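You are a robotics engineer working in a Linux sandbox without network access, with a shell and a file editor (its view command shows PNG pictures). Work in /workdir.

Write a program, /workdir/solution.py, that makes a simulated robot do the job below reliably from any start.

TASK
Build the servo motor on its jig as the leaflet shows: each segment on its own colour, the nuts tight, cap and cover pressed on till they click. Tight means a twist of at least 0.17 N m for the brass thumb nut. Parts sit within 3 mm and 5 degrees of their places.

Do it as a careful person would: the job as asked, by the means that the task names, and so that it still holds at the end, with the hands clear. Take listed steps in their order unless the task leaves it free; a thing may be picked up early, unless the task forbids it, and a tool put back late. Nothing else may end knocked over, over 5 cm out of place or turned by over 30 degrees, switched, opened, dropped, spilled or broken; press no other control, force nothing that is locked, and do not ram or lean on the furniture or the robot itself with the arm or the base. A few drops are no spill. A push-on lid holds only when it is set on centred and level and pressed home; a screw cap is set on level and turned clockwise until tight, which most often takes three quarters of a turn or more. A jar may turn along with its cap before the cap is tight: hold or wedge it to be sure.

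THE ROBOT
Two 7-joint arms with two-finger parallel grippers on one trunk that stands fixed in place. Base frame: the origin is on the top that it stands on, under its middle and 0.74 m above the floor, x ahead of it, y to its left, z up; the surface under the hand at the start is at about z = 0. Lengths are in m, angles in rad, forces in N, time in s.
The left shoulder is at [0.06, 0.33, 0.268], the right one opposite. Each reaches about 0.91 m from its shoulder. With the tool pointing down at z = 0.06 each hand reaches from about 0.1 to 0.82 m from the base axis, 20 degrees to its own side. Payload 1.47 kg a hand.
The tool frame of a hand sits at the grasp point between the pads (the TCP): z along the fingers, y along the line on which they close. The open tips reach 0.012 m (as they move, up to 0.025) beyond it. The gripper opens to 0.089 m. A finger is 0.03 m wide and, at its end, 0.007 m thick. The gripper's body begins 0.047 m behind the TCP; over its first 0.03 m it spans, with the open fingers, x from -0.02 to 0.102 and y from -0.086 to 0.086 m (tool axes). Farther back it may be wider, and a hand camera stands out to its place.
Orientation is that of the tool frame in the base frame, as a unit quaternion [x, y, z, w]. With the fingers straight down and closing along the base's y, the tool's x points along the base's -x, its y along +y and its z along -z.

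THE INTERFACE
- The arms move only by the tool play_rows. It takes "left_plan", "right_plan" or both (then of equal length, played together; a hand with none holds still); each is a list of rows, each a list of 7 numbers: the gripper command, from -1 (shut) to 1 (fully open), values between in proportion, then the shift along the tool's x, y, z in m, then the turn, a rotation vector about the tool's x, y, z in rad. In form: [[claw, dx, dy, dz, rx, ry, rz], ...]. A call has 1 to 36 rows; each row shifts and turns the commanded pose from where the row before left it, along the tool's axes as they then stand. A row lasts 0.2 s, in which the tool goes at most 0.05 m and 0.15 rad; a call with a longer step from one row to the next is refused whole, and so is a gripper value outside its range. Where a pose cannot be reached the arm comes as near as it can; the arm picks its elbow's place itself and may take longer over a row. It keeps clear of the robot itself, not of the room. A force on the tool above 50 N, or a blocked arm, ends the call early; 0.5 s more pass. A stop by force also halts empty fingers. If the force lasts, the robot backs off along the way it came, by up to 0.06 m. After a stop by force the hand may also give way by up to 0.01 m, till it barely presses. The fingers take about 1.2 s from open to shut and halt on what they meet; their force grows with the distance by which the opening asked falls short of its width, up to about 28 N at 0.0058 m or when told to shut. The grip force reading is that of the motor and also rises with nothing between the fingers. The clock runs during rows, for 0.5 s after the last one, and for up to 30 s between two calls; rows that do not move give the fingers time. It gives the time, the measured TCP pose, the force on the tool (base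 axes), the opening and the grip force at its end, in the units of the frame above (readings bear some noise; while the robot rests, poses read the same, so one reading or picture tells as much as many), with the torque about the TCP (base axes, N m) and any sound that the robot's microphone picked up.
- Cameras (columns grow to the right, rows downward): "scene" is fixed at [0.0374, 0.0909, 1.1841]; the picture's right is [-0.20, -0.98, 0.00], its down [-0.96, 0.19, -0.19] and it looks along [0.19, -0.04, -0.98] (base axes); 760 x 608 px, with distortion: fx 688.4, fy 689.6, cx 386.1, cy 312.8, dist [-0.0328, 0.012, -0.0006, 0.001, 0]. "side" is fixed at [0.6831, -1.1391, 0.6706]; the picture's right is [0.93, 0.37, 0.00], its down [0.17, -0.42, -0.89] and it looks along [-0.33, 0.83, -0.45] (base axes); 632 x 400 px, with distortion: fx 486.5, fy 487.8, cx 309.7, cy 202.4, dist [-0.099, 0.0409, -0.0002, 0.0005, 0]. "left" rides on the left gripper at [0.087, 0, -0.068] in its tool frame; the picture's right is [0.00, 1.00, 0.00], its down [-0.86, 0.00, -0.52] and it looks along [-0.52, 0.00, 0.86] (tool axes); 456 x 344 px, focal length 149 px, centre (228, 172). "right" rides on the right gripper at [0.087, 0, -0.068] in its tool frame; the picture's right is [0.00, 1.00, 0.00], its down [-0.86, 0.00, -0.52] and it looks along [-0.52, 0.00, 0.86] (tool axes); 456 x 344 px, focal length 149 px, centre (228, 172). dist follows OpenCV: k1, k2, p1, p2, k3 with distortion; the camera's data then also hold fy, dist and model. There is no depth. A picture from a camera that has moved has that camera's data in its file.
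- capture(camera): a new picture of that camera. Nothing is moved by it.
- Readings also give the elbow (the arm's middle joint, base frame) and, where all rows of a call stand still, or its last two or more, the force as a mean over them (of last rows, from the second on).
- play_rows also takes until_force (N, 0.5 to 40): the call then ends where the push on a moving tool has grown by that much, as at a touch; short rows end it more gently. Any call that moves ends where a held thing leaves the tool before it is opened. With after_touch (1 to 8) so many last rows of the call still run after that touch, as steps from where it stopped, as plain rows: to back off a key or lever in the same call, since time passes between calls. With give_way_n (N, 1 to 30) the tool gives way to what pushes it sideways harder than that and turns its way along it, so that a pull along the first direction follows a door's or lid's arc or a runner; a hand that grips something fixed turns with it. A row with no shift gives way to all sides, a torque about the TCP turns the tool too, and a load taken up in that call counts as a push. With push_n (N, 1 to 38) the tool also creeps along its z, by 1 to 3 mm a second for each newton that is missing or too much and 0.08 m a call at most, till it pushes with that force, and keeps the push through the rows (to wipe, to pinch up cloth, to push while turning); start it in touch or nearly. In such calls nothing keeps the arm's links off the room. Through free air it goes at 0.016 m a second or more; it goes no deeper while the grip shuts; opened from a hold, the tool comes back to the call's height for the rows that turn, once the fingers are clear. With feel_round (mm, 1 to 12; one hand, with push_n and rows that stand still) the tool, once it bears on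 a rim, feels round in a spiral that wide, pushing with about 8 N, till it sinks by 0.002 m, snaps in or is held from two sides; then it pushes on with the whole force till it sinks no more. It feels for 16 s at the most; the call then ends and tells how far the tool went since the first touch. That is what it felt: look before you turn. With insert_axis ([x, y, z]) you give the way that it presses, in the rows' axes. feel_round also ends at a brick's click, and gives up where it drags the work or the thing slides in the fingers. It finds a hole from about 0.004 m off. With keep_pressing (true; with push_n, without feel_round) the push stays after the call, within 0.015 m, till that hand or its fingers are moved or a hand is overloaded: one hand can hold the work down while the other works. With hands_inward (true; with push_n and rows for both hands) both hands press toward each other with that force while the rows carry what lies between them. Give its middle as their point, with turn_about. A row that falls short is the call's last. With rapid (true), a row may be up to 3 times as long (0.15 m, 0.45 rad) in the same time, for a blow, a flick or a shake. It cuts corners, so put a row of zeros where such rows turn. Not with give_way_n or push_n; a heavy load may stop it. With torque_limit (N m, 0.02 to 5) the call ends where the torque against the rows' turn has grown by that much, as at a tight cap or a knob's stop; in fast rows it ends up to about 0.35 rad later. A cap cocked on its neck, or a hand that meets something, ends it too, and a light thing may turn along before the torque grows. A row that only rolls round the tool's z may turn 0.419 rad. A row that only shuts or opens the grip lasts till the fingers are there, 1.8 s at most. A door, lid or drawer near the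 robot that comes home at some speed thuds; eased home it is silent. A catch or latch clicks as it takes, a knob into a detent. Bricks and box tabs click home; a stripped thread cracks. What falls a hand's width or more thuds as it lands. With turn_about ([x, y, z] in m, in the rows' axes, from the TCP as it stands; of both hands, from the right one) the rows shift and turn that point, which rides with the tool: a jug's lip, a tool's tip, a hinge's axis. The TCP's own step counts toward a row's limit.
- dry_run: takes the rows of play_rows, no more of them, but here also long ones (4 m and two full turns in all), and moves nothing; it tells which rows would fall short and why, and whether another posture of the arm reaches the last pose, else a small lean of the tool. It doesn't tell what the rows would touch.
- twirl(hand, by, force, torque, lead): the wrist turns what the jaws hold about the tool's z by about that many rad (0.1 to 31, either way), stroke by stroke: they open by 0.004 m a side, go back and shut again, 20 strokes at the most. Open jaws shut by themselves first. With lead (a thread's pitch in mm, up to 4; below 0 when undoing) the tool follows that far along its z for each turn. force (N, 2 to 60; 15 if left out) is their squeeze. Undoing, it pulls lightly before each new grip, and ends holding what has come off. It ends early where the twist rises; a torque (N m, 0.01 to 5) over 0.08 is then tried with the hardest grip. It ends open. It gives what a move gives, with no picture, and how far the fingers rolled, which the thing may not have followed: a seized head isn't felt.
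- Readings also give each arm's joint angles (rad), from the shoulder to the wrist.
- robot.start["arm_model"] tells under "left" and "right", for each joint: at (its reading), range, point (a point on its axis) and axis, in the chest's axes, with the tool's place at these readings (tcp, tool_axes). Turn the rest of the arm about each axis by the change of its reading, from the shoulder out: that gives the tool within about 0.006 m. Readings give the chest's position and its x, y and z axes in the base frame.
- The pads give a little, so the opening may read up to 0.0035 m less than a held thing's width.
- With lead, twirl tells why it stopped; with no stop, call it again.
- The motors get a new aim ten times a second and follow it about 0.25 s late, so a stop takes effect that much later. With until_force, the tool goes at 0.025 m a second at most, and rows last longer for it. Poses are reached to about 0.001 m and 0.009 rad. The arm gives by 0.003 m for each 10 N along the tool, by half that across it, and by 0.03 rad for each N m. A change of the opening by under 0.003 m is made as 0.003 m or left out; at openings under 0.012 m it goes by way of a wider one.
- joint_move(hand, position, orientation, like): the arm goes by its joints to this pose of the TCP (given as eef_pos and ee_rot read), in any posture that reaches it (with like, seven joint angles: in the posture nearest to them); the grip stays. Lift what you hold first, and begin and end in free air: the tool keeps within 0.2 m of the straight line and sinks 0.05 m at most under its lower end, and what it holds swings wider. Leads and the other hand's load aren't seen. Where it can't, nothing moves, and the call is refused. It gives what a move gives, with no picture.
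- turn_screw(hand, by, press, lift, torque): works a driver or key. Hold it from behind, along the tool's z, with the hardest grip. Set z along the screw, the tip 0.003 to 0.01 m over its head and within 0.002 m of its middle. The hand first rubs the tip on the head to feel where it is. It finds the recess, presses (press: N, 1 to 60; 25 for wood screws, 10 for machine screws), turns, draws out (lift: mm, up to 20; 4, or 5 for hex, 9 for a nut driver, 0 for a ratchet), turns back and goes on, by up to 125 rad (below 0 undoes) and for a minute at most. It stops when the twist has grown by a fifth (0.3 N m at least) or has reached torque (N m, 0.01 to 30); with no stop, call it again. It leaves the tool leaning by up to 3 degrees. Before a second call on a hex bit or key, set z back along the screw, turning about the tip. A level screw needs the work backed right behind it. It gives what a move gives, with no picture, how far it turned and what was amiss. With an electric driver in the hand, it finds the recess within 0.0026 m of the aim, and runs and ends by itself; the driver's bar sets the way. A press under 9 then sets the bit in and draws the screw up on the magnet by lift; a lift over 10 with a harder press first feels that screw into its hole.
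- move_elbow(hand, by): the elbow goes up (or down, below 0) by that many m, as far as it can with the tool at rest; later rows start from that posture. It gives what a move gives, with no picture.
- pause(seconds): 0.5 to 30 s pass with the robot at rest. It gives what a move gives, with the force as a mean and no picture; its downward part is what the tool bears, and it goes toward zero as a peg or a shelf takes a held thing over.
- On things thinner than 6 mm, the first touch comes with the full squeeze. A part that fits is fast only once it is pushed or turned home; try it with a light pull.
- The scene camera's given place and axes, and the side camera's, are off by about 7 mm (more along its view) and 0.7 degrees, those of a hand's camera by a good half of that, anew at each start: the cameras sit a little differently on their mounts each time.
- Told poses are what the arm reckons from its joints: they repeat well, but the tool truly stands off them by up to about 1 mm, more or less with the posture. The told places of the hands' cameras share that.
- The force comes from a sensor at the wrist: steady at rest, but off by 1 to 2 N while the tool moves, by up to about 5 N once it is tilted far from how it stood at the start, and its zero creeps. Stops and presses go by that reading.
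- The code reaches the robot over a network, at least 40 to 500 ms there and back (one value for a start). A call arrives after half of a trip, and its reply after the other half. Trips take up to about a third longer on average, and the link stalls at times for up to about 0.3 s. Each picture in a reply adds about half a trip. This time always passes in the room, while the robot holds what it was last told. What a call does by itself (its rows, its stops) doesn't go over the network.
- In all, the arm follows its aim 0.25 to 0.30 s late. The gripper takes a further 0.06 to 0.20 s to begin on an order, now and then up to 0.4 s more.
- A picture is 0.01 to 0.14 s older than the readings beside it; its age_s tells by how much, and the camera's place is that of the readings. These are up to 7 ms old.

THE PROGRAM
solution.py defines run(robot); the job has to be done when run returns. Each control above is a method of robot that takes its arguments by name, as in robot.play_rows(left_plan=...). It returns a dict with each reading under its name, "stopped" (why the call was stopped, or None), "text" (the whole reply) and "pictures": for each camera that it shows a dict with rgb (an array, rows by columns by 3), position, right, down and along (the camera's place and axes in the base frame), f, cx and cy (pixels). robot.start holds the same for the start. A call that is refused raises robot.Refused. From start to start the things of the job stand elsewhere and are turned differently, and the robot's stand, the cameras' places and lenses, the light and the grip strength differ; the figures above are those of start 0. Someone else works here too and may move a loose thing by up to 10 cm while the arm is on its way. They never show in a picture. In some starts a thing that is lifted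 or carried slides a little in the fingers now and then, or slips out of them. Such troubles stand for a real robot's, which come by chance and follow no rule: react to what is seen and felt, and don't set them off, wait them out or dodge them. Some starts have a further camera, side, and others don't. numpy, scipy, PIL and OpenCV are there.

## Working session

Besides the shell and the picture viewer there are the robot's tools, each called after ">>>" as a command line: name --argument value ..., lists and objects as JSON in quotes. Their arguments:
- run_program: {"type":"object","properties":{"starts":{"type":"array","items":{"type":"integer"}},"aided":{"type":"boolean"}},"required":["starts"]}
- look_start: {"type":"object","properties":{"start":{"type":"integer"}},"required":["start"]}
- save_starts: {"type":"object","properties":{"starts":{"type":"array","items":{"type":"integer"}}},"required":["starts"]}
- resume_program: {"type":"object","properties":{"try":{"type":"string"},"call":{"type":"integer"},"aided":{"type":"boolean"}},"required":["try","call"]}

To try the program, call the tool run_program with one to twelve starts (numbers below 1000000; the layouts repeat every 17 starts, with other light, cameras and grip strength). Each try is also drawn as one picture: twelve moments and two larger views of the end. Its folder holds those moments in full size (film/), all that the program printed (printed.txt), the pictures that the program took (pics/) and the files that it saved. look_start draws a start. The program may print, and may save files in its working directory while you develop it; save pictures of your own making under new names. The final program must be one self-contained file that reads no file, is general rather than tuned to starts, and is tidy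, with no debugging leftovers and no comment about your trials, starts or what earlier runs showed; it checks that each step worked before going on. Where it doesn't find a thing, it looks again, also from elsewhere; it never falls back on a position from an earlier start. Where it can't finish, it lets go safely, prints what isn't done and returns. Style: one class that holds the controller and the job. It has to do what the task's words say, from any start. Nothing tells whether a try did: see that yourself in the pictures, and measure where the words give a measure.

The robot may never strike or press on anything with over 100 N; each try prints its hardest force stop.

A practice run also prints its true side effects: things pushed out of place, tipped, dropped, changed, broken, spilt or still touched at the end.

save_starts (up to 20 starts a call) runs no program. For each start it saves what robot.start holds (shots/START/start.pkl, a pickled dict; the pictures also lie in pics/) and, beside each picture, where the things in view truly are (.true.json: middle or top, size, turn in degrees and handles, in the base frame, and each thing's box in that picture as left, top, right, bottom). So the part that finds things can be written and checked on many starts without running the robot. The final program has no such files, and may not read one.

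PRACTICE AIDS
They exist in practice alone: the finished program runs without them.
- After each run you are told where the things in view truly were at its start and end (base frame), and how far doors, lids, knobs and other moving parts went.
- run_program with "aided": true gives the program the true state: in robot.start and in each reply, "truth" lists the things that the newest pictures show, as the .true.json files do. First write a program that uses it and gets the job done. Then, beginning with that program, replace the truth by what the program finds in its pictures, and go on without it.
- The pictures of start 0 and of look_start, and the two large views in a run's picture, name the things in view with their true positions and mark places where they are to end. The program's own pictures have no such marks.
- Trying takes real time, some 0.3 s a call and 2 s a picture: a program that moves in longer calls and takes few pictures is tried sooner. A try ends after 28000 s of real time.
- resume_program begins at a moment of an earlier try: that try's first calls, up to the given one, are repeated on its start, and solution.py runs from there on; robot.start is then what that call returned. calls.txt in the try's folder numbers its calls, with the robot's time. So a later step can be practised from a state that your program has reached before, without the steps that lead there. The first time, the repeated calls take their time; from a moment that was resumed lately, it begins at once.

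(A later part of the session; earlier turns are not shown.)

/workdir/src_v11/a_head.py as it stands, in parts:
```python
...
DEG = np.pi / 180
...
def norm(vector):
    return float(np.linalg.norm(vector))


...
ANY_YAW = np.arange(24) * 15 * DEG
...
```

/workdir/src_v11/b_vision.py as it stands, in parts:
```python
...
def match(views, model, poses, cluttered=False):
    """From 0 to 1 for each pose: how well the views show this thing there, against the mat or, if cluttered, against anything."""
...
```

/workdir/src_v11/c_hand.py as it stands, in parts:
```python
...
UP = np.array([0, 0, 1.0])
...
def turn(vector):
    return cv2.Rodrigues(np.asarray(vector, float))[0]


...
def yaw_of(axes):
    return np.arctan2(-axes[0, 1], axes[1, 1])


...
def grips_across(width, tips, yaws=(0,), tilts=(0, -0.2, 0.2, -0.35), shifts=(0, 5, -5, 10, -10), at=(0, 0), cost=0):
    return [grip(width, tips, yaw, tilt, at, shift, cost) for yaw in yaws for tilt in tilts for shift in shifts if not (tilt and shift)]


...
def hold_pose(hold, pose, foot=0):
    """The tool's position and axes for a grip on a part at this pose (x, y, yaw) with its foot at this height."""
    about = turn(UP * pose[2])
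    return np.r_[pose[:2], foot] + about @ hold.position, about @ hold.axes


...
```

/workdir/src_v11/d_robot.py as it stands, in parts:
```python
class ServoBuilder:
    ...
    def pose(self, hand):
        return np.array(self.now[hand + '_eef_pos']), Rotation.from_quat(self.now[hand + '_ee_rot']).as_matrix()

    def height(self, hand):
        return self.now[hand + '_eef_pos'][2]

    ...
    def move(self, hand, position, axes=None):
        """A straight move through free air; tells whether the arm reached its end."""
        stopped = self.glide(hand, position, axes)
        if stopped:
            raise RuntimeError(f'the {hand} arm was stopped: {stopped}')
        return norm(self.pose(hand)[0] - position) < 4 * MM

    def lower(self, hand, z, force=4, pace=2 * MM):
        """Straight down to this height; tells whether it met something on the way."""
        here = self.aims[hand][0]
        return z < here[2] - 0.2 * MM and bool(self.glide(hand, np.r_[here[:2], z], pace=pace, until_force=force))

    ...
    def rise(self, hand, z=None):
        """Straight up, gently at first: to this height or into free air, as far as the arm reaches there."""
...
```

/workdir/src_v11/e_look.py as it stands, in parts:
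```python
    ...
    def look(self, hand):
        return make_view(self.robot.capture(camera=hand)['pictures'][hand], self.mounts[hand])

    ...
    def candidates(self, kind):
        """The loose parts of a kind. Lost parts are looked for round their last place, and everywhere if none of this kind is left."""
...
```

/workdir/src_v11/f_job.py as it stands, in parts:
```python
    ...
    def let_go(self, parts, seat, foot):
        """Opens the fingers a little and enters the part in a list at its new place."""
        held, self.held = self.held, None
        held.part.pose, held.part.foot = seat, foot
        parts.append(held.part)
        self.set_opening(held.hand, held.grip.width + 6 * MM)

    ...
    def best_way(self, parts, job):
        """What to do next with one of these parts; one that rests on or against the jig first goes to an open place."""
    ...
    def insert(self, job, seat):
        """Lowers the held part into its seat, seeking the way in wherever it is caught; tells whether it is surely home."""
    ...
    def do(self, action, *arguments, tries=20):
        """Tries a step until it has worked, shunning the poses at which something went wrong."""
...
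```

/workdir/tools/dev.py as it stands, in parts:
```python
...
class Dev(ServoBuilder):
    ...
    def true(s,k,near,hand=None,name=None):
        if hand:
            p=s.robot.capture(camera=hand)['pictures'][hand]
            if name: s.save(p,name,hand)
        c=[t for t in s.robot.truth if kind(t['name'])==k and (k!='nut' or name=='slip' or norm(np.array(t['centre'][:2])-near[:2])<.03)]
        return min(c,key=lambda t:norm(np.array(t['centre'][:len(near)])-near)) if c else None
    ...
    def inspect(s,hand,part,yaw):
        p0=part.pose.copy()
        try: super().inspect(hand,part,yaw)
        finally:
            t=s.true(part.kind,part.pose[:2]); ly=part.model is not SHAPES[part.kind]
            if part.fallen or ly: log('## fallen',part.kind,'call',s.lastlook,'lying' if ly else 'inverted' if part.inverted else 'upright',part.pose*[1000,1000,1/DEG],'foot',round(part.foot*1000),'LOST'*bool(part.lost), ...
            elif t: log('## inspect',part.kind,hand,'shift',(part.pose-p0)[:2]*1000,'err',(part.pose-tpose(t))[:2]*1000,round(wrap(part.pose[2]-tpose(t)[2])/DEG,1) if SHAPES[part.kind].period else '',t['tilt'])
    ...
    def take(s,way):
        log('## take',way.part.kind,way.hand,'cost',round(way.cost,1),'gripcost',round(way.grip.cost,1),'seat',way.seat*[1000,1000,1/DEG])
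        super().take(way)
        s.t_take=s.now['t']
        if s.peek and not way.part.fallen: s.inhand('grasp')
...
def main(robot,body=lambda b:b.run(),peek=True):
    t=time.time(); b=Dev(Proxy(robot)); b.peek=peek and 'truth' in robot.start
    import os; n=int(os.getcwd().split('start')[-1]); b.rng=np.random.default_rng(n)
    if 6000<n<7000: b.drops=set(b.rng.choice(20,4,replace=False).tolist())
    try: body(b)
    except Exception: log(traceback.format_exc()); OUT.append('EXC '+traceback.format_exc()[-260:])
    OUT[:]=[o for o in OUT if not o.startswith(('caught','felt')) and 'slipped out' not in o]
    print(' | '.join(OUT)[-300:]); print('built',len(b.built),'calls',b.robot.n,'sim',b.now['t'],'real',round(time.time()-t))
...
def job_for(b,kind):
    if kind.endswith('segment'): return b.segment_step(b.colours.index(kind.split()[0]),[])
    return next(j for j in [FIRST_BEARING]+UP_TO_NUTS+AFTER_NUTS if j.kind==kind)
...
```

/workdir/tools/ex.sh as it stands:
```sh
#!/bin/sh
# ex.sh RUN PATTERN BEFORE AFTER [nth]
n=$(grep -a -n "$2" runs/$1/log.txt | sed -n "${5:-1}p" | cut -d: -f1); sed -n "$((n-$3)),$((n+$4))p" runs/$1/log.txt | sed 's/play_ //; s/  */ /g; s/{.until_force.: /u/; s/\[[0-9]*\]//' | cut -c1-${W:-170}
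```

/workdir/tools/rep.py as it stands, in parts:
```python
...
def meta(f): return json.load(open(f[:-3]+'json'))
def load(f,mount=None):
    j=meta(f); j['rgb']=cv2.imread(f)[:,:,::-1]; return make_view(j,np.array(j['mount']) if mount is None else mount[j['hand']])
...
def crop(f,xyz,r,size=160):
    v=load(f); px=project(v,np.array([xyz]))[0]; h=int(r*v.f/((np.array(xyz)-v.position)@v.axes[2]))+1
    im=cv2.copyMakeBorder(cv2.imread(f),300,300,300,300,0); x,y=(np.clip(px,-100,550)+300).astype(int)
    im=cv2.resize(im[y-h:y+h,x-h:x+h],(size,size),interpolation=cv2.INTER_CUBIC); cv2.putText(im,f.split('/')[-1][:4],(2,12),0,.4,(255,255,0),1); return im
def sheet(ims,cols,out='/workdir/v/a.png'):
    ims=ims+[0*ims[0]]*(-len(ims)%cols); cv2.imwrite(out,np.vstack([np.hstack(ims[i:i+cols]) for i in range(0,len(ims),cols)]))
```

```bash
cd /workdir; grep "^##" runs/063_start6048/log.txt | grep -v "inspect\|inhand\|## take\|## jig\|slipped out" | cut -c4-150 | sed 's/np.float64//g; s/array//g' | awk '{k=$0; gsub(/[-0-9. ]+/,"",k); if(k!=p) print; p=k}' | sed -n 44,95p
python3 - <<'E'
import sys; sys.path.insert(0,'/workdir/tools')
from rep import *
rows={}
for d in sorted(glob.glob('/workdir/runs/063_*')+glob.glob('/workdir/runs/056_*')):
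    for f in sorted(glob.glob(d+'/*look.png')):
        j=meta(f)
        for t in j['truth']:
            for k in ('pulley','seal'):
                if k in t['name'] and t['centre'][2]<.02 and norm(np.array(j['position'])-t['centre'])<.19 and norm(np.array(j['position'][:2])-t['centre'][:2])<.04 and (t['tilt']<3 or t['tilt']>177):
                    rows.setdefault((k,t['tilt']>90),[]).append((f,t['centre']))
ims=[]
for k in sorted(rows):
    print(k,len(rows[k])); r=[crop(f,c,.026,200) for f,c in rows[k][::max(1,len(rows[k])//6)][:6]]; ims+=r+[0*r[0]]*(6-len(r))
sheet(ims,6)
E
```

```text
==== STEP yellow segment call 417
stock 5 [('yellow segment', '', [466.0, -94.0], 0, (0.87), '')] 2
fallen yellow segment call 437 upright [467.1 -93.5 341.3] foot 0  true (([467., -93.,  26.]), 0, -19.0)
done yellow segment [-0.   0.4] dz 0 tilt 0
==== STEP ring call 454
done ring [ 0.  -0.6] dz 0 tilt 0
==== STEP rotor call 476
TEST DROP
caught rotor 43.4
the rotor does not go into its place
==== STEP rotor call 556
fallen rotor call 571 upright [394.3  66.9   0. ] foot 0  true (([394.,  67.,  70.]), 0, -146.0)
done rotor [0.  0.4] dz 0 tilt 0
==== STEP housing call 589
TEST DROP
SLIP housing after 14s foot 182 d_jig 59
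-> [-32.9  16.5 108. ] tilt 33
==== STEP housing call 605
stock 5 [('housing', '', [326.0, -179.0], 182, (0.72), 'LOST')] 3
stock 21 [('housing', 'L', [316.0, -235.0], 0, (0.24), '')] 5
fallen housing call 687 lying [ 316.2 -234.8  163.1] foot 0 LOST true (([ 327., -190.,  107.]), 35, -9.0)
the housing is no longer where it was seen
==== STEP housing call 687
stock 5 [('housing', 'L', [316.0, -235.0], 0, (0.24), 'LOST')] 2
stock 21 [('housing', 'L', [322.0, -204.0], 33, (0.18), '')] 5
fallen housing call 762 upright [ 328.  -202.6    0. ] foot 33  true (([ 328., -187.,  109.]), 31, -10.0)
the fingers met something on their way to the housing
==== STEP housing call 768
fallen housing call 772 lying [ 322.3 -206.9   66. ] foot 33  true (([ 331., -193.,  107.]), 35, -9.0)
drag housing right -19.9
  from [ 322.3 -206.9] to [ 352.3 -258.9]
stock 5 [('housing', 'L', [352.0, -259.0], 33, (0.18), 'LOST')] 2
stock 21 [('housing', 'L', [328.0, -208.0], 33, (0.23), '')] 4
fallen housing call 849 upright [ 322.4 -204.2    0. ] foot 33  true (([ 332., -193.,  107.]), 35, -9.0)
the fingers met something on their way to the housing
==== STEP housing call 857
fallen housing call 860 lying [ 317.2 -206.4   57.5] foot 33  true (([ 327., -195.,  105.]), 40, -5.0)
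drag housing right -19.9
  from [ 317.2 -206.4] to [ 317.2 -266.4]
stock 5 [('housing', 'L', [308.0, -224.0], 12, (0.26), '')] 2
fallen housing call 881 lying [ 314.8 -219.6   62.7] foot 12  true (([ 328., -214.,   89.]), 59, -5.0)
the fingers met something on their way to the housing
==== STEP housing call 887
fallen housing call 890 lying [ 314.8 -220.3  166.3] foot 12  true (([ 328., -215.,   89.]), 59, -5.0)
drag housing right -19.4
  from [ 314.8 -220.3] to [ 314.8 -280.3]
stock 5 [('housing', 'L', [308.0, -225.0], 12, (0.25), '')] 2
fallen housing call 910 lying [ 313.5 -220.6   68.4] foot 12  true (([ 326., -217.,   85.]), 62, -9.0)
the fingers met something on their way to the housing
==== STEP housing call 916
fallen housing call 919 lying [ 313.3 -218.8  161.4] foot 12  true (([ 325., -218.,   85.]), 61, -10.0)
drag housing right -19.4
('pulley', False) 12
('pulley', True) 2
('seal', False) 16
('seal', True) 1
```

View /workdir/v/a.png

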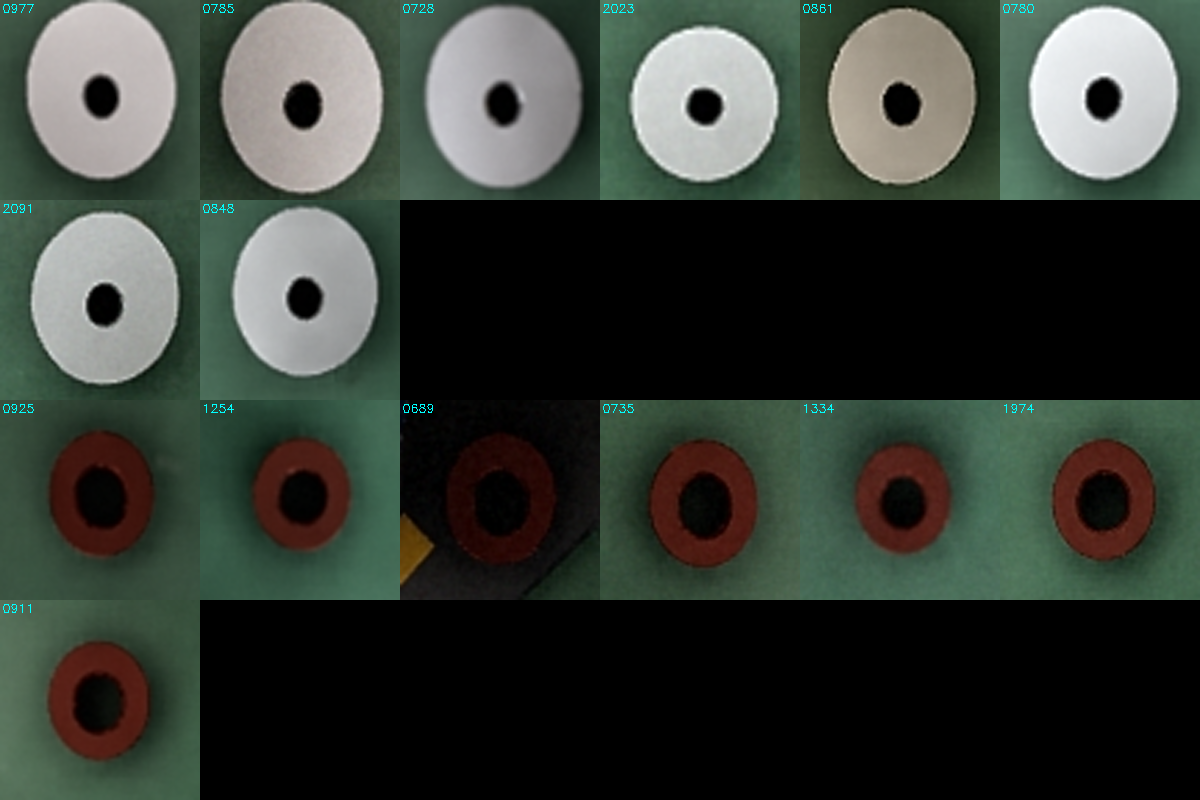

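```bash
cd /workdir; python3 - <<'E'
import glob,re,collections
rows=[];runs=0;carries=0
for f in sorted(glob.glob('runs/0[4-6]*/log.txt')):
    if int(f[5:8])<47: continue
    L=[l for l in open(f,errors='ignore') if l.startswith('##')]
    carries+=sum(l.startswith('## take') for l in L); runs+=1
    for i,l in enumerate(L):
        m=re.match(r'## SLIP (.*) after (\d+)s foot (-?\d+) d_jig (\d+)',l)
        if m and 'TEST DROP' not in L[i-1]: rows.append((m[1],*map(int,m.groups()[1:]),f[5:18]))
print(runs,carries,len(rows))
print('near jig & high',[(k,t,z,d,f) for k,t,z,d,f in rows if d<100 and z>45])
print(collections.Counter(k.split()[-1] for k,*_ in rows))
print(collections.Counter((min(d//50*50,250),z>45) for k,t,z,d,f in rows))
E
grep "^##" runs/063_start6040/log.txt | grep -v "inspect\|inhand\|## take\|## jig\|slipped out" | cut -c4-150 | sed 's/np.float64//g; s/array//g' | awk '{k=$0; gsub(/[-0-9. ]+/,"",k); if(k!=p) print; p=k}' | sed -n 1,60p
```

```text
64 1448 79
near jig & high [('rotor', 9, 96, 98, '047_start2015'), ('yellow segment', 14, 53, 32, '048_start2019'), ('yellow segment', 63, 125, 99, '048_start2023'), ('ring', 11, 131, 48, '051_start2040'), ('yellow segment', 12, 130, 56, '051_start2047'), ('bearing', 18, 61, 32, '055_start6015'), ('rotor', 8, 98, 84, '056_start6019'), ('bearing', 13, 103, 7, '056_start6020'), ('nut', 15, 131, 78, '056_start6020'), ('bearing', 15, 182, 67, '056_start6021'), ('red segment', 12, 132, 79, '063_start6044')]
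Counter({'segment': 28, 'nut': 17, 'bearing': 9, 'seal': 8, 'housing': 4, 'cover': 3, 'rotor': 2, 'cap': 2, 'ring': 2, 'pulley': 2, 'shield': 1, 'spacer': 1})
Counter({(250, False): 20, (100, True): 18, (200, False): 11, (150, False): 10, (100, False): 7, (50, True): 7, (0, True): 4, (0, False): 1, (200, True): 1})
==== STEP bearing call 72
TEST DROP
SLIP bearing after 14s foot 13 d_jig 196
-> [-0.3  1.3  5. ] tilt 0
==== STEP bearing call 88
stock 5 [('bearing', '', [229.0, 27.0], 0, (0.7), ''), ('bearing', '', [454.0, 8.0], 0, (0.71), '')] 4
fallen bearing call 103 upright [456.3   8.    0. ] foot 0  true (([455.,   9.,   5.]), 0, -37.0)
caught bearing 32.8
felt bearing 0.5
done bearing [-0.2  0.6] dz 0 tilt 0
==== STEP yellow segment call 129
caught yellow segment 33.2
hemmed False
caught yellow segment 33.9
done yellow segment [-0.2  0.6] dz 0 tilt 0
==== STEP green segment call 161
TEST DROP
SLIP green segment after 14s foot 49 d_jig 125
-> [ 33.3 -14.5   9. ] tilt 90
==== STEP green segment call 177
stock 5 [('green segment', '', [161.0, -16.0], 0, (0.26), ''), ('green segment', 'L', [499.0, -174.0], 0, (0.75), '')] 2
fallen green segment call 211 lying [ 498.6 -175.8  164. ] foot 0  true (([ 498., -173.,    9.]), 90, -101.0)
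the fingers met something on their way to the green segment
==== STEP green segment call 218
fallen green segment call 221 lying [ 498.6 -175.8  164. ] foot 0 LOST true (([492., -94.,   9.]), 90, -92.0)
the green segment is no longer where it was seen
==== STEP green segment call 221
stock 5 [('green segment', '', [161.0, -16.0], 0, (0.26), ''), ('green segment', 'L', [492.0, -97.0], 0, (0.7), '')] 1
fallen green segment call 256 lying [492.2 -95.8  -2.2] foot 0  true (([492., -94.,   9.]), 90, -92.0)
tip green segment left 0.3 [0.452, 0.206, -0.059, 2.482, 0.784, 0.876, 0.555]
fallen green segment call 298 upright [334.1 114.2  25.7] foot 0  true (([332., 114.,  26.]), 180, 25.0)
done green segment [0.1 1.7] dz 0 tilt 180
==== STEP red segment call 315
caught red segment 33.3
hemmed False
done red segment [0.1 0.7] dz 0 tilt 0
==== STEP yellow segment call 342
TEST DROP
SLIP yellow segment after 12s foot 131 d_jig 36
-> [15.4 -6.4 61. ] tilt 26
==== STEP yellow segment call 382
felt yellow segment 1.0
done yellow segment [12.7 -3.6] dz 2 tilt 27
==== STEP green segment call 390
the red segment has been knocked out of its place
==== STEP red segment call 402
stock 5 [('red segment', '', [503.0, 124.0], 0, (0.77), ''), ('yellow segment', '', [340.0, -118.0], 0, (0.53), 'LOST'), ('red 
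fallen red segment call 433 upright [ 383.2 -130.7  207.3] foot 33  true (([ 376., -131.,   54.]), 26, 30.0)
drag red segment left 21.0
  from [ 383.2 -130.7] to [383.2 -70.7]
stock 5 [('red segment', '', [503.0, 124.0], 0, (0.77), ''), ('red segment', '', [392.0, -128.0], 12, (0.39), ''), ('yellow seg
fallen red segment call 462 upright [ 390.9 -122.1  388.8] foot 12  true (([ 380., -127.,   53.]), 39, 29.0)
drag red segment right 22.3
  from [ 390.8 -122.6] to [ 450.8 -122.6]
stock 5 [('red segment', '', [503.0, 124.0], 0, (0.77), ''), ('red segment', 'L', [444.0, -119.0], 0, (0.69), '')] 2
fallen red segment call 492 lying [ 445.8 -119.4   93.2] foot 0  true (([ 441., -119.,    9.]), 90, 4.0)
tip red segment left 0.3 [0.304, 0.22, 0.094, 2.464, 0.742, 0.869, 0.571]
fallen red segment call 536 upright [339.9 108.   64.8] foot 0  true (([339., 107.,  26.]), 180, 65.0)
drag red segment left 20.0
  from [339.4 107.6] to [309.4 159.6]
```

```bash
cd /workdir; f() { grep "^##" runs/063_start$1/log.txt | grep -v "## inspect\|## take\|## jig\|slipped out" | cut -c4-${3:-130} | sed 's/np.float64//g; s/array//g' | awk '{k=$0; gsub(/[-0-9. ]+/,"",k); if(k!=p) print; p=k}' | sed -n "$2"; }; echo == 6044; f 6044 '/STEP housing/,/STEP nut/p' | grep -v "grasp\|====" | head -42; echo == 6040; grep -a "^## stock" runs/063_start6040/log.txt | sed 's/np.float64//g' | sed -n '6,9p' | cut -c1-330; echo == 6035; grep -a "^## ==== STEP" runs/063_start6035/log.txt | awk '{printf "%s:%s ", $4, $NF}'
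```

```text
== 6044
SLIP housing after 9s foot 17 d_jig 181
-> [-38.   16.5  34. ] tilt 0
stock 5 [('housing', '', [244.0, -405.0], 0, (0.85), '')] 1
fallen housing call 1101 upright [ 243.9 -404.5    0. ] foot 0  true (([ 244., -405.,   34.]), 0, -113.0)
over housing inhand err [ 0.   1.  -0.1] tilt 0
caught housing 84.2
felt housing 0.0
done housing [ 0.1 -0.2] dz 0 tilt 0
over bearing inhand err [-0.1  0.5 -0. ] tilt 0
felt bearing 0.2
done bearing [ 0.1 -0.2] dz 0 tilt 0
over shield inhand err [0.9 0.3 0.5] tilt 0
caught shield 114.2
the shield does not go into its place
fallen shield call 1284 upright [203.6 -38.8  36.9] foot 0  true (([211., -34.,  14.]), 0, -52.0)
over shield inhand err [-0.1 -0.3  1.7] tilt 0
caught shield 114.9
the shield does not go into its place
fallen shield call 1402 upright [204.  -38.9  52. ] foot 0  true (([209., -32.,  14.]), 0, -39.0)
over shield inhand err [-0.3 -0.1 -0.6] tilt 0
caught shield 114.7
the shield does not go into its place
fallen shield call 1520 upright [204.  -38.6  37.3] foot 0  true (([211., -34.,  14.]), 0, -52.0)
over shield inhand err [-0.8  0.1  1.6] tilt 0
caught shield 114.7
the shield does not go into its place
fallen shield call 1638 upright [203.9 -38.2  52.8] foot 0  true (([209., -32.,  14.]), 0, -38.0)
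over shield inhand err [-0.6  0.2 -0.7] tilt 0
caught shield 111.5
done shield [-0.6 -0.2] dz 0 tilt 0
== 6040
## stock 5 [('red segment', '', [503.0, 124.0], 0, (0.77), ''), ('red segment', 'L', [444.0, -119.0], 0, (0.69), '')] 2
## stock 5 [('red segment', '', [503.0, 124.0], 0, (0.77), ''), ('red segment', '', [308.0, 156.0], 0, (0.8), '')] 1
## stock 5 [('red segment', '', [503.0, 124.0], 0, (0.77), ''), ('red segment', '', [280.0, 207.0], 0, (0.78), '')] 1
## stock 5 [('red segment', '', [503.0, 124.0], 0, (0.77), ''), ('red segment', '', [310.0, 160.0], 0, (0.79), '')] 1
== 6035
bearing:73 green:102 red:142 yellow:163 yellow:181 green:284 red:336 red:420 green:434 green:480 green:532 green:623 green:680 green:747 green:817 green:965 green:1069 green:1133 red:1206 yellow:1230 yellow:1249 yellow:1286 yellow:1338 ring:1432 ring:1521 rotor:1553 housing:1579 bearing:1608 bearing:1623 shield:1672 nut:1694 nut:1709 nut:1734 nut:1784 nut:1815 seal:1968 spacer:1999 pulley:2020 pulley:2036 cover:2108 cover:2125 cap:2167 
```

```bash
cd /workdir; grep -a -c "shield does not go" runs/0[56]*/log.txt runs/0[56]*/printed.txt | grep -v ":0"; for f in runs/05[156]*/log.txt runs/063*/log.txt; do grep -a "caught shield" $f | awk -v f=$f '{s=s" "$4; n++} END{if(n) print substr(f,6,13), n, substr(s,1,90)}'; done; W=150 sh tools/ex.sh 063_start6044 "caught shield" 5 22 1; grep -a "## jig\|done rotor\|done bearing" runs/063_start6044/log.txt | cut -c1-330
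```

```text
runs/055_start6001/log.txt:1
runs/055_start6014/log.txt:2
runs/056_start6020/log.txt:1
runs/056_start6028/log.txt:1
runs/063_start6044/log.txt:4
runs/052_start5114/printed.txt:1
runs/061_start7015/printed.txt:1
runs/063_start6044/printed.txt:1
051_start2040 2  111.5 112.4
051_start2041 2  111.0 112.0
051_start2047 1  111.4
051_start2050 7  111.8 113.0 104.8 104.8 108.0 106.0 93.7
055_start6001 32  114.5 114.5 114.2 114.4 114.4 114.3 114.2 114.1 114.2 113.9 114.1 114.2 114.0 114.0 114.0
055_start6012 1  111.7
055_start6014 64  114.7 115.0 114.9 114.5 114.9 114.9 114.9 114.9 114.7 114.4 114.9 114.5 114.6 114.3 114.3
056_start6019 5  111.5 112.3 111.5 111.2 110.9
056_start6020 34  115.0 115.0 114.3 114.6 114.8 115.1 114.9 114.8 114.6 114.8 114.7 114.7 114.8 114.6 114.6
056_start6021 2  100.1 99.9
056_start6028 31  114.1 113.9 113.8 114.0 113.9 114.0 113.9 113.8 114.1 113.8 113.9 113.9 113.7 113.7 113.9
063_start6044 125  114.2 114.1 114.0 114.4 114.2 114.3 114.1 114.3 113.7 114.0 114.0 113.9 113.9 114.0 113.9
1177 t=2360 r [ 340.1 -249.5 213.4] y=-150 w=38.9 F=[0.2, -0.4, -1.0] u6}  
1178 capture right
## over shield inhand err [0.9 0.3 0.5] tilt 0
1179 t=2368 r [ 340.6 -249.7 171.1] y=-150 w=38.9 F=[0.3, -0.4, -1.1] u2.5}  
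1180 t=2372 r [ 340.8 -249.4 155.6] y=-150 w=38.9 F=[0.3, -0.2, -1.0] u2.5}  row 15: TOUCH
## caught shield 114.2
1181 t=2373 r [ 340.8 -249.6 157.9] y=-150 w=38.9 F=[0.2, -0.5, -1.2]  
1182 t=2375 r [ 340.9 -249.6 157.3] y=-149 w=38.9 F=[0.2, -0.4, -1.0] u3}  
1183 t=2376 r [ 340.7 -249.2 155.5] y=-149 w=38.9 F=[0.4, -0.2, -0.8] u2.5}  row 4: TOUCH
## caught shield 114.1
1184 t=2378 r [ 340.1 -249.2 158.1] y=-149 w=38.9 F=[0.0, -0.2, -1.2]  
1185 t=2379 r [ 339.9 -249.2 158.4] y=-151 w=38.9 F=[0.1, -0.4, -1.1] u3}  
1186 t=2380 r [ 340.4 -249.3 155.4] y=-151 w=38.9 F=[0.1, -0.2, -1.1] u2.5}  row 5: TOUCH
## caught shield 114.0
1187 t=2382 r [ 340.5 -249.3 157.9] y=-151 w=38.9 F=[0.1, -0.2, -1.2]  
1188 t=2383 r [ 339.9 -250.1 158.2] y=-150 w=38.9 F=[0.4, 0.0, -1.0] u3}  
1189 t=2384 r [ 339.8 -250.3 155.8] y=-150 w=38.9 F=[0.3, 0.0, -1.0] u2.5}  row 4: TOUCH
## caught shield 114.4
1190 t=2386 r [ 339.2 -250. 158. ] y=-150 w=38.9 F=[0.3, -0.2, -1.3]  
1191 t=2387 r [ 341.8 -249.1 158.5] y=-150 w=38.9 F=[0.3, -0.3, -1.4] u3}  
1192 t=2388 r [ 341.4 -249.4 155.6] y=-150 w=38.9 F=[0.4, -0.1, -1.0] u2.5}  row 4: TOUCH
## caught shield 114.2
1193 t=2390 r [ 341.5 -249.4 157.8] y=-150 w=38.9 F=[0.2, 0.0, -1.1]  
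1194 t=2391 r [ 339.7 -248.6 157.6] y=-150 w=38.9 F=[0.3, 0.0, -1.1] u3}  
1195 t=2393 r [ 339.8 -248.8 155.7] y=-150 w=38.9 F=[0.2, -0.1, -1.1] u2.5}  row 4: TOUCH
## caught shield 114.3
1196 t=2394 r [ 339.3 -249.2 157.9] y=-150 w=38.9 F=[0.2, -0.2, -1.2]  
1197 t=2395 r [ 341.4 -250.3 157.7] y=-150 w=38.9 F=[0.1, 0.0, -1.1] u3}  
## jig {'right': array([ 339.9, -249.8,    0.1]), 'left': array([ 339.6, -250. ,   -0.3])} {'left': array([-0.1,  2.5, -7. ,  8.9, -1.1, -0.7]), 'right': array([-0.9,  6.2,  2.9,  3.1, -7. , -0.7])} ('red', 'yellow', 'green', 'red', 'yellow', 'green') 21 parts
## done bearing [0.4 0. ] dz 0 tilt 0
## done rotor [ 0.1 -0.2] dz 0 tilt 0
## done bearing [ 0.1 -0.2] dz 0 tilt 0
```

```bash
cd /workdir; python3 - <<'E'
import glob,json,re,numpy as np
for d in sorted(glob.glob('runs/05[156]_*')+glob.glob('runs/063_*')+glob.glob('runs/04[78]_*')):
    try: L=open(d+'/log.txt',errors='ignore').read().split('\n')
    except: continue
    for f in sorted(glob.glob(d+'/*over_shield.json')):
        j=json.load(open(f)); n=int(f.split('/')[-1][:4])
        t=[t for t in j['truth'] if 'shield' in t['name']]
        if not t or not j['jig']: continue
        t=t[0]; y=np.radians(t['yaw']+90); c=np.array(t['centre'][:2])-.0087*np.array([np.cos(y),np.sin(y)])
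        jig=np.array(j['jig']); true=np.round(jig[:2]/.005)*.005
        i=next(k for k,l in enumerate(L) if l.startswith(f'{n} capture')); res=[]
        for l in L[i:]:
            if l.startswith('## caught'): res.append(l.split()[-1])
            if 'does not go' in l or l.startswith('## done') or 'SLIP' in l: break
        A=np.array(j['axes']); ty=np.degrees(np.arctan2(-A[0,1],A[1,1])); ga=np.array(j['ga'])
        print(d[5:8],d[-4:],j['hand'][0],'yaw',(t['yaw']+90+60)%120-60,'jigyaw %.1f'%np.degrees(jig[2]),'off',((c-true)*1000).round(1),'tilt',t['tilt'],'tool %.0f'%ty,'gripyaw %.0f'%(np.degrees(np.arctan2(-ga[0,1],ga[1,1]))),'w %.1f'%(j['width']*1000),len(res),res[:1])
E
```

```text
047 2007 r yaw 1.0 jigyaw 0.3 off [ 0.3 -0.2] tilt 0 tool -120 gripyaw -0 w 38.8 3 ['111.7']
047 2009 r yaw -1.0 jigyaw 360.1 off [-0.8 -0.6] tilt 0 tool -165 gripyaw 75 w 38.9 0 []
047 2011 r yaw 1.0 jigyaw -0.2 off [ 0.3 -2.2] tilt 0 tool -120 gripyaw -0 w 38.9 5 ['111.3']
047 2012 r yaw -1.0 jigyaw -0.0 off [0.3 0.2] tilt 1 tool -135 gripyaw 105 w 38.9 0 []
047 2015 r yaw 1.0 jigyaw -0.1 off [ 0.3 -1.2] tilt 0 tool -150 gripyaw 90 w 38.9 3 ['108.0']
047 2017 r yaw -1.0 jigyaw 360.1 off [-0.5  0.5] tilt 0 tool -150 gripyaw 90 w 38.9 0 []
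047 2018 r yaw 0.0 jigyaw 0.3 off [0.3 1. ] tilt 0 tool 166 gripyaw 45 w 38.8 1 ['97.1']
048 2019 r yaw 1.0 jigyaw -0.4 off [-0.8  0.6] tilt 0 tool -135 gripyaw 105 w 38.9 0 []
048 2020 r yaw 1.0 jigyaw 0.2 off [-0.8 -0.4] tilt 0 tool -105 gripyaw 15 w 38.9 2 ['111.4']
048 2021 r yaw 1.0 jigyaw -0.3 off [0.2 0.6] tilt 0 tool -120 gripyaw -0 w 38.6 0 []
048 2025 r yaw -1.0 jigyaw -0.4 off [ 0.5 -0.5] tilt 0 tool -150 gripyaw 90 w 38.9 1 ['102.7']
048 2026 r yaw 1.0 jigyaw 360.2 off [-0.5  0.5] tilt 0 tool -165 gripyaw 75 w 38.8 0 []
051 2040 r yaw 1.0 jigyaw 0.4 off [ 0.2 -0.4] tilt 0 tool -134 gripyaw 105 w 38.8 2 ['111.5']
051 2041 r yaw 1.0 jigyaw 0.1 off [-0.7 -0.2] tilt 0 tool -120 gripyaw -0 w 38.8 2 ['111.0']
051 2042 r yaw 0.0 jigyaw -0.0 off [-0.6 -0.5] tilt 0 tool -150 gripyaw 90 w 38.8 0 []
051 2045 r yaw 0.0 jigyaw 0.6 off [0.3 0. ] tilt 0 tool -135 gripyaw 105 w 38.9 0 []
051 2047 r yaw -1.0 jigyaw 0.1 off [ 0.2 -0.6] tilt 0 tool -165 gripyaw 75 w 38.8 1 ['111.4']
051 2048 r yaw -1.0 jigyaw -0.1 off [ 0.2 -0.6] tilt 0 tool -120 gripyaw -0 w 38.7 0 []
051 2050 r yaw 1.0 jigyaw -0.3 off [-0.7 -2.2] tilt 0 tool -135 gripyaw 105 w 38.9 7 ['111.8']
051 2056 r yaw 1.0 jigyaw -0.5 off [ 0.3 -0.2] tilt 0 tool -135 gripyaw 105 w 38.8 0 []
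055 6001 r yaw 5.0 jigyaw 0.3 off [ 0.7 -0.1] tilt 0 tool -135 gripyaw 105 w 38.6 31 ['114.5']
055 6001 r yaw -1.0 jigyaw 0.3 off [0.5 0.5] tilt 0 tool -135 gripyaw 105 w 38.6 1 ['111.8']
055 6006 r yaw 0.0 jigyaw 359.6 off [-0.7  0. ] tilt 0 tool -136 gripyaw 105 w 38.8 0 []
055 6007 r yaw 0.0 jigyaw -0.3 off [-0.7 -1. ] tilt 0 tool -120 gripyaw -0 w 38.9 0 []
055 6012 r yaw -1.0 jigyaw -0.5 off [0.5 0.5] tilt 0 tool -151 gripyaw 90 w 38.8 1 ['111.7']
055 6014 r yaw 1.0 jigyaw 0.3 off [ 0.2 -0.4] tilt 0 tool -135 gripyaw 105 w 38.9 31 ['114.7']
055 6014 r yaw 4.0 jigyaw 0.3 off [ 0.8 -0.2] tilt 0 tool -135 gripyaw 105 w 38.9 31 ['114.9']
055 6014 r yaw 1.0 jigyaw 0.3 off [0.2 0.6] tilt 0 tool -134 gripyaw 105 w 38.9 2 ['111.1']
056 6019 r yaw 0.0 jigyaw 0.1 off [0.3 1. ] tilt 0 tool -105 gripyaw 15 w 38.8 5 ['111.5']
056 6020 r yaw 1.0 jigyaw -0.0 off [ 0.2 -0.4] tilt 0 tool -150 gripyaw 90 w 38.8 31 ['115.0']
056 6020 r yaw 1.0 jigyaw -0.0 off [ 0.2 -0.4] tilt 0 tool -150 gripyaw 90 w 38.8 3 ['110.1']
056 6021 r yaw 1.0 jigyaw 359.5 off [-0.5 -0.5] tilt 0 tool -150 gripyaw 90 w 38.7 2 ['100.1']
056 6022 r yaw 46.0 jigyaw 44.8 off [1.6 1.4] tilt 0 tool 165 gripyaw -0 w 38.8 0 []
056 6025 r yaw 1.0 jigyaw 0.4 off [0.5 0.5] tilt 0 tool -180 gripyaw 60 w 38.7 0 []
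056 6028 r yaw 5.0 jigyaw 359.8 off [0.3 0.2] tilt 0 tool -105 gripyaw 15 w 38.8 31 ['114.1']
056 6028 r yaw 0.0 jigyaw 359.8 off [0.3 0. ] tilt 0 tool -121 gripyaw -0 w 38.8 0 []
056 6034 r yaw 1.0 jigyaw 0.1 off [-0.7  0.8] tilt 0 tool -135 gripyaw 105 w 38.8 0 []
063 6035 r yaw -1.0 jigyaw -0.4 off [ 0.5 -0.5] tilt 0 tool -135 gripyaw 105 w 38.8 0 []
063 6042 r yaw 0.0 jigyaw 0.1 off [0.4 0.5] tilt 0 tool -165 gripyaw 75 w 38.6 0 []
063 6044 r yaw 4.0 jigyaw 0.1 off [0.3 0.4] tilt 0 tool -150 gripyaw 90 w 38.9 31 ['114.2']
063 6044 r yaw 5.0 jigyaw 0.1 off [-0.7  0.2] tilt 0 tool -165 gripyaw 75 w 38.9 31 ['114.9']
063 6044 r yaw -1.0 jigyaw 0.1 off [-0.7  0.2] tilt 0 tool -165 gripyaw 75 w 38.9 31 ['114.7']
063 6044 r yaw 5.0 jigyaw 0.1 off [-0.7  0.2] tilt 0 tool -165 gripyaw 75 w 38.9 31 ['114.7']
063 6044 r yaw -1.0 jigyaw 0.1 off [-0.7  0.2] tilt 0 tool -165 gripyaw 75 w 38.9 1 ['111.5']
063 6046 r yaw -1.0 jigyaw -0.3 off [-0.5 -0.5] tilt 0 tool -150 gripyaw 90 w 38.7 0 []
063 6051 r yaw 1.0 jigyaw 0.3 off [ 0.3 -0.2] tilt 0 tool -150 gripyaw 90 w 38.8 0 []
```

```bash
cd /workdir; python3 - <<'E'
import glob,json,re,numpy as np
def rel(f):
    j=json.load(open(f)); t=[t for t in j['truth'] if 'shield' in t['name']]
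    if not t: return None
    A=np.array(j['axes']); ty=np.degrees(np.arctan2(-A[0,1],A[1,1]))
    return round((ty-t[0]['yaw']-90)%180,1)
out=[]
for d in sorted(glob.glob('runs/05[156]_*')+glob.glob('runs/063_*')+glob.glob('runs/04[78]_*')):
    fs=sorted(glob.glob(d+'/*over_shield.json')+glob.glob(d+'/*grasp_shield.json'))
    if fs: out.append(d[-4:]+':'+' '.join(f"{f.split('_')[-2][0]}{rel(f)}" for f in fs))
print(' | '.join(out))
E
```

```text
2007:g59.3 o59.1 | 2009:g75.5 o76.2 | 2011:g59.6 o58.8 | 2012:g46.1 o46.1 | 2015:g28.7 o29.0 | 2017:g151.0 o151.3 | 2018:g165.7 o165.6 | 2019:g164.1 o163.8 | 2020:g14.0 o14.1 | 2021:g178.7 o178.6 | 2025:g150.3 o150.5 | 2026:g73.8 o74.2 | 2040:g164.8 o164.5 | 2041:g59.0 o59.1 | 2042:g149.4 o149.9 | 2045:g45.1 o45.4 | 2047:g76.5 o76.2 | 2048:o120.7 | 2050:g43.7 o43.7 | 2056:g44.2 o43.6 | 6001:g164.9 o160.4 o166.3 | 6006:g44.2 o44.4 | 6007:g59.0 o59.5 | 6012:g150.5 o150.4 | 6014:g164.8 o164.4 o161.3 o164.6 | 6019:g74.3 o74.8 | 6020:g149.0 o149.0 o149.0 | 6021:g88.2 o88.5 | 6022:g59.0 o59.0 | 6025:g59.8 o59.5 | 6028:g73.5 o69.6 o59.5 | 6034:g44.0 o44.2 | 6035:g165.7 o165.5 | 6042:g75.4 o74.9 | 6044:g28.4 o26.0 o10.1 o16.1 o10.1 o15.9 | 6046:g150.3 o150.5 | 6051:g44.2 o29.3
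```

```bash
cd /workdir; cat > solution.py <<'E'
import sys; sys.path.insert(0,'/workdir/tools'); import dev
from dev import *
def body(b):
    b.drops=set(); b.peek=False; b.do(b.get_bearings); j=job_for(b,'shield'); res=[]
    def rel(h):
        t=b.true('shield',b.pose(h)[0][:2],h); return round((yaw_of(b.pose(h)[1])/DEG-t['yaw']-90)%180,1) if t else None
    def one(off):
        j.grips=grips_across(38.7,17,ANY_YAW[:8]+off*DEG,(0,),(0,))
        part=b.candidates('shield')[0]; part.seen_by=None
        way=b.best_way([part],j); b.inspect(way.hand,part,yaw_of(hold_pose(way.grip,part.pose+(0,0,way.turned))[1])); way=b.best_way([part],j)
        home=part.pose+(0,0,way.turned); h=way.hand; b.take(way); r=[rel(h)]
        b.rise(h,b.height(h)+.02); P,A=b.aims[h]
        for k in range(2):
            for a in (.5,-.5,.5,-.5,0): b.move(h,P+(.02*a,0,.02*abs(a)),turn(UP*a)@A)
            b.now=b.robot.pause(seconds=6); r.append(rel(h))
        b.lower(h,P[2]-.03,force=3); r.append(rel(h)); b.let_go(b.loose,home,0); b.rise(h)
        res.append(f"{off}:{r}".replace('np.float64',''))
    for off in (0,7.5,3.7,11.2,1.5,7.5,0): b.do(one,off,tries=3)
    print(' '.join(res))
def run(robot): dev.main(robot,body)
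E
```

```text
(no output)
```

>>> run_program --starts '[6044,6028,6014]' --aided true

```text
start 6044: the program ran to its end; ended at 592 s after 283 calls; force stops 0; side effects: none; picture: runs/064_start6044/film.png
truly, at the start (base frame, m): motor bearing middle [0.242, -0.107, 0.005], turned -3.0 degrees; motor bearing middle [0.409, 0.1, 0.005], turned -56.0 degrees; yellow stator segment middle [0.581, 0.128, 0.026], turned -137.0 degrees; green stator segment middle [0.135, 0.037, 0.026], turned 17.0 degrees; red stator segment middle [0.119, 0.1, 0.026], turned 88.0 degrees; yellow stator segment middle [0.239, 0.052, 0.026], turned 109.0 degrees; green stator segment middle [0.392, -0.134, 0.026], turned 150.0 degrees; red stator segment middle [0.344, 0.103, 0.026], turned -65.0 degrees; orange bus ring middle [0.224, 0.234, 0.005], turned 3.0 degrees; blue stator housing middle [0.198, -0.448, 0.034], turned -110.0 degrees; servo rotor middle [0.355, -0.404, 0.07], turned -113.0 degrees; front shield middle [0.479, -0.612, 0.014], turned -171.0 degrees; brown lip seal middle [0.194, -0.272, 0.005], turned 31.0 degrees; black shaft spacer middle [0.42, -0.5, 0.005], turned -119.0 degrees; toothed pulley middle [0.334, -0.531, 0.011], turned -53.0 degrees; brass thumb nut middle [0.342, -0.469, 0.007], turned -132.0 degrees
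truly, at the end (base frame, m): motor bearing middle [0.242, -0.107, 0.005], turned -3.0 degrees; motor bearing middle [0.409, 0.1, 0.005], turned -56.0 degrees; yellow stator segment middle [0.581, 0.128, 0.026], turned -137.0 degrees; green stator segment middle [0.135, 0.037, 0.026], turned 17.0 degrees; red stator segment middle [0.119, 0.1, 0.026], turned 88.0 degrees; yellow stator segment middle [0.239, 0.052, 0.026], turned 109.0 degrees; green stator segment middle [0.392, -0.134, 0.026], turned 150.0 degrees; red stator segment middle [0.344, 0.103, 0.026], turned -65.0 degrees; orange bus ring middle [0.224, 0.234, 0.005], turned 3.0 degrees; blue stator housing middle [0.198, -0.448, 0.034], turned -110.0 degrees; servo rotor middle [0.355, -0.404, 0.07], turned -113.0 degrees; front shield middle [0.48, -0.612, 0.014], turned -166.0 degrees; brown lip seal middle [0.194, -0.272, 0.005], turned 31.0 degrees; black shaft spacer middle [0.42, -0.5, 0.005], turned -119.0 degrees; toothed pulley middle [0.334, -0.531, 0.011], turned -53.0 degrees; brass thumb nut middle [0.342, -0.469, 0.007], turned -132.0 degrees
0:[(43.6), (44.3), (38.3), (38.3)] 7.5:[(23.5), (23.4), (23.2), (23.2)] 3.7:[(34.4), (34.4), (34.4), (34.4)] 11.2:[(40.3), (40.1), (39.9), (39.9)] 1.5:[(15.1), (15.1), (15.1), (15.1)] 7.5:[(21.2), (21.2), (21.2), (21.2)] 0:[(28.6), (29.2), (28.5), (28.5)]

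built 0 calls 283 sim 591.6 real 455

start 6028: the program ran to its end; ended at 403 s after 239 calls; force stops 0; side effects: none; picture: runs/064_start6028/film.png
truly, at the start (base frame, m): motor bearing middle [0.407, 0.021, 0.005], turned -63.0 degrees; motor bearing middle [0.083, -0.063, 0.005], turned -129.0 degrees; yellow stator segment middle [0.306, 0.001, 0.026], turned 96.0 degrees; green stator segment middle [0.191, -0.115, 0.026], turned 174.0 degrees; red stator segment middle [0.2, 0.095, 0.026], turned 165.0 degrees; yellow stator segment middle [0.232, 0.344, 0.026], turned -80.0 degrees; green stator segment middle [0.178, 0.207, 0.026], turned -4.0 degrees; red stator segment middle [0.26, 0.261, 0.026], turned 41.0 degrees; orange bus ring middle [0.294, 0.124, 0.005], turned 145.0 degrees; blue stator housing middle [0.106, -0.542, 0.034], turned -34.0 degrees; servo rotor middle [0.385, -0.13, 0.07], turned -141.0 degrees; front shield middle [0.422, -0.55, 0.014], turned 165.0 degrees; brown lip seal middle [0.139, -0.13, 0.005], turned 32.0 degrees; black shaft spacer middle [0.185, -0.393, 0.005], turned -119.0 degrees; toothed pulley middle [0.386, -0.431, 0.011], turned 89.0 degrees; brass thumb nut middle [0.14, -0.041, 0.007], turned -79.0 degrees
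truly, at the end (base frame, m): motor bearing middle [0.407, 0.021, 0.005], turned -63.0 degrees; motor bearing middle [0.083, -0.063, 0.005], turned -129.0 degrees; yellow stator segment middle [0.306, 0.001, 0.026], turned 96.0 degrees; green stator segment middle [0.191, -0.115, 0.026], turned 174.0 degrees; red stator segment middle [0.2, 0.095, 0.026], turned 165.0 degrees; yellow stator segment middle [0.232, 0.344, 0.026], turned -80.0 degrees; green stator segment middle [0.178, 0.207, 0.026], turned -4.0 degrees; red stator segment middle [0.26, 0.261, 0.026], turned 41.0 degrees; orange bus ring middle [0.294, 0.124, 0.005], turned 145.0 degrees; blue stator housing middle [0.106, -0.542, 0.034], turned -34.0 degrees; servo rotor middle [0.385, -0.13, 0.07], turned -141.0 degrees; front shield middle [0.427, -0.544, 0.014], turned 163.0 degrees; brown lip seal middle [0.139, -0.13, 0.005], turned 32.0 degrees; black shaft spacer middle [0.185, -0.393, 0.005], turned -119.0 degrees; toothed pulley middle [0.386, -0.431, 0.011], turned 89.0 degrees; brass thumb nut middle [0.14, -0.041, 0.007], turned -79.0 degrees
SLIP shield after 6s foot 30 d_jig 417 | SLIP shield after 27s foot 30 d_jig 412 | SLIP shield after 5s foot 21 d_jig 415
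built 0 calls 239 sim 403.2 real 294

start 6014: the program ran to its end; ended at 729 s after 353 calls; force stops 0; side effects: none; picture: runs/064_start6014/film.png
truly, at the start (base frame, m): motor bearing middle [0.137, 0.043, 0.005], turned 131.0 degrees; motor bearing middle [0.525, 0.108, 0.005], turned -122.0 degrees; yellow stator segment middle [0.607, 0.217, 0.026], turned -96.0 degrees; green stator segment middle [0.379, 0.033, 0.026], turned -25.0 degrees; red stator segment middle [0.339, 0.351, 0.026], turned -80.0 degrees; yellow stator segment middle [0.438, -0.141, 0.026], turned -62.0 degrees; green stator segment middle [0.46, 0.245, 0.026], turned 102.0 degrees; red stator segment middle [0.468, -0.286, 0.026], turned -128.0 degrees; orange bus ring middle [0.292, 0.045, 0.005], turned -94.0 degrees; blue stator housing middle [0.408, -0.448, 0.034], turned -98.0 degrees; servo rotor middle [0.211, -0.323, 0.07], turned 168.0 degrees; front shield middle [0.448, -0.592, 0.014], turned 72.0 degrees; brown lip seal middle [0.324, -0.267, 0.005], turned -156.0 degrees; black shaft spacer middle [0.288, -0.529, 0.005], turned -179.0 degrees; toothed pulley middle [0.285, -0.444, 0.011], turned -110.0 degrees; brass thumb nut middle [0.287, -0.039, 0.007], turned -96.0 degrees
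truly, at the end (base frame, m): motor bearing middle [0.137, 0.043, 0.005], turned 131.0 degrees; motor bearing middle [0.525, 0.108, 0.005], turned -122.0 degrees; yellow stator segment middle [0.607, 0.217, 0.026], turned -96.0 degrees; green stator segment middle [0.379, 0.033, 0.026], turned -25.0 degrees; red stator segment middle [0.339, 0.351, 0.026], turned -80.0 degrees; yellow stator segment middle [0.438, -0.141, 0.026], turned -62.0 degrees; green stator segment middle [0.46, 0.245, 0.026], turned 102.0 degrees; red stator segment middle [0.468, -0.286, 0.026], turned -128.0 degrees; orange bus ring middle [0.292, 0.045, 0.005], turned -94.0 degrees; blue stator housing middle [0.408, -0.448, 0.034], turned -98.0 degrees; servo rotor middle [0.211, -0.323, 0.07], turned 168.0 degrees; front shield middle [0.451, -0.59, 0.014], turned 62.0 degrees; brown lip seal middle [0.324, -0.267, 0.005], turned -156.0 degrees; black shaft spacer middle [0.288, -0.529, 0.005], turned -179.0 degrees; toothed pulley middle [0.285, -0.444, 0.011], turned -110.0 degrees; brass thumb nut middle [0.287, -0.039, 0.007], turned -96.0 degrees
0:[(164.5), (164.2), (164.2), (164.1)] 7.5:[(158.3), (158.4), (158.4), (158.4)] 3.7:[(153.3), (153.3), (153.3), (153.3)] 11.2:[(160.5), (160.2), (160.3), (160.3)] 1.5:[(165.5), (165.4), (165.7), (165.7)] 7.5:[(156.9), (157.4), (157.4), (157.4)] 0:[(166.4), (165.6), (165.5), (165.5)]
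SLIP shield after 38s foot 21 d_jig 460 | SLIP shield after 13s foot 30 d_jig 461
built 0 calls 353 sim 728.5 real 532
```

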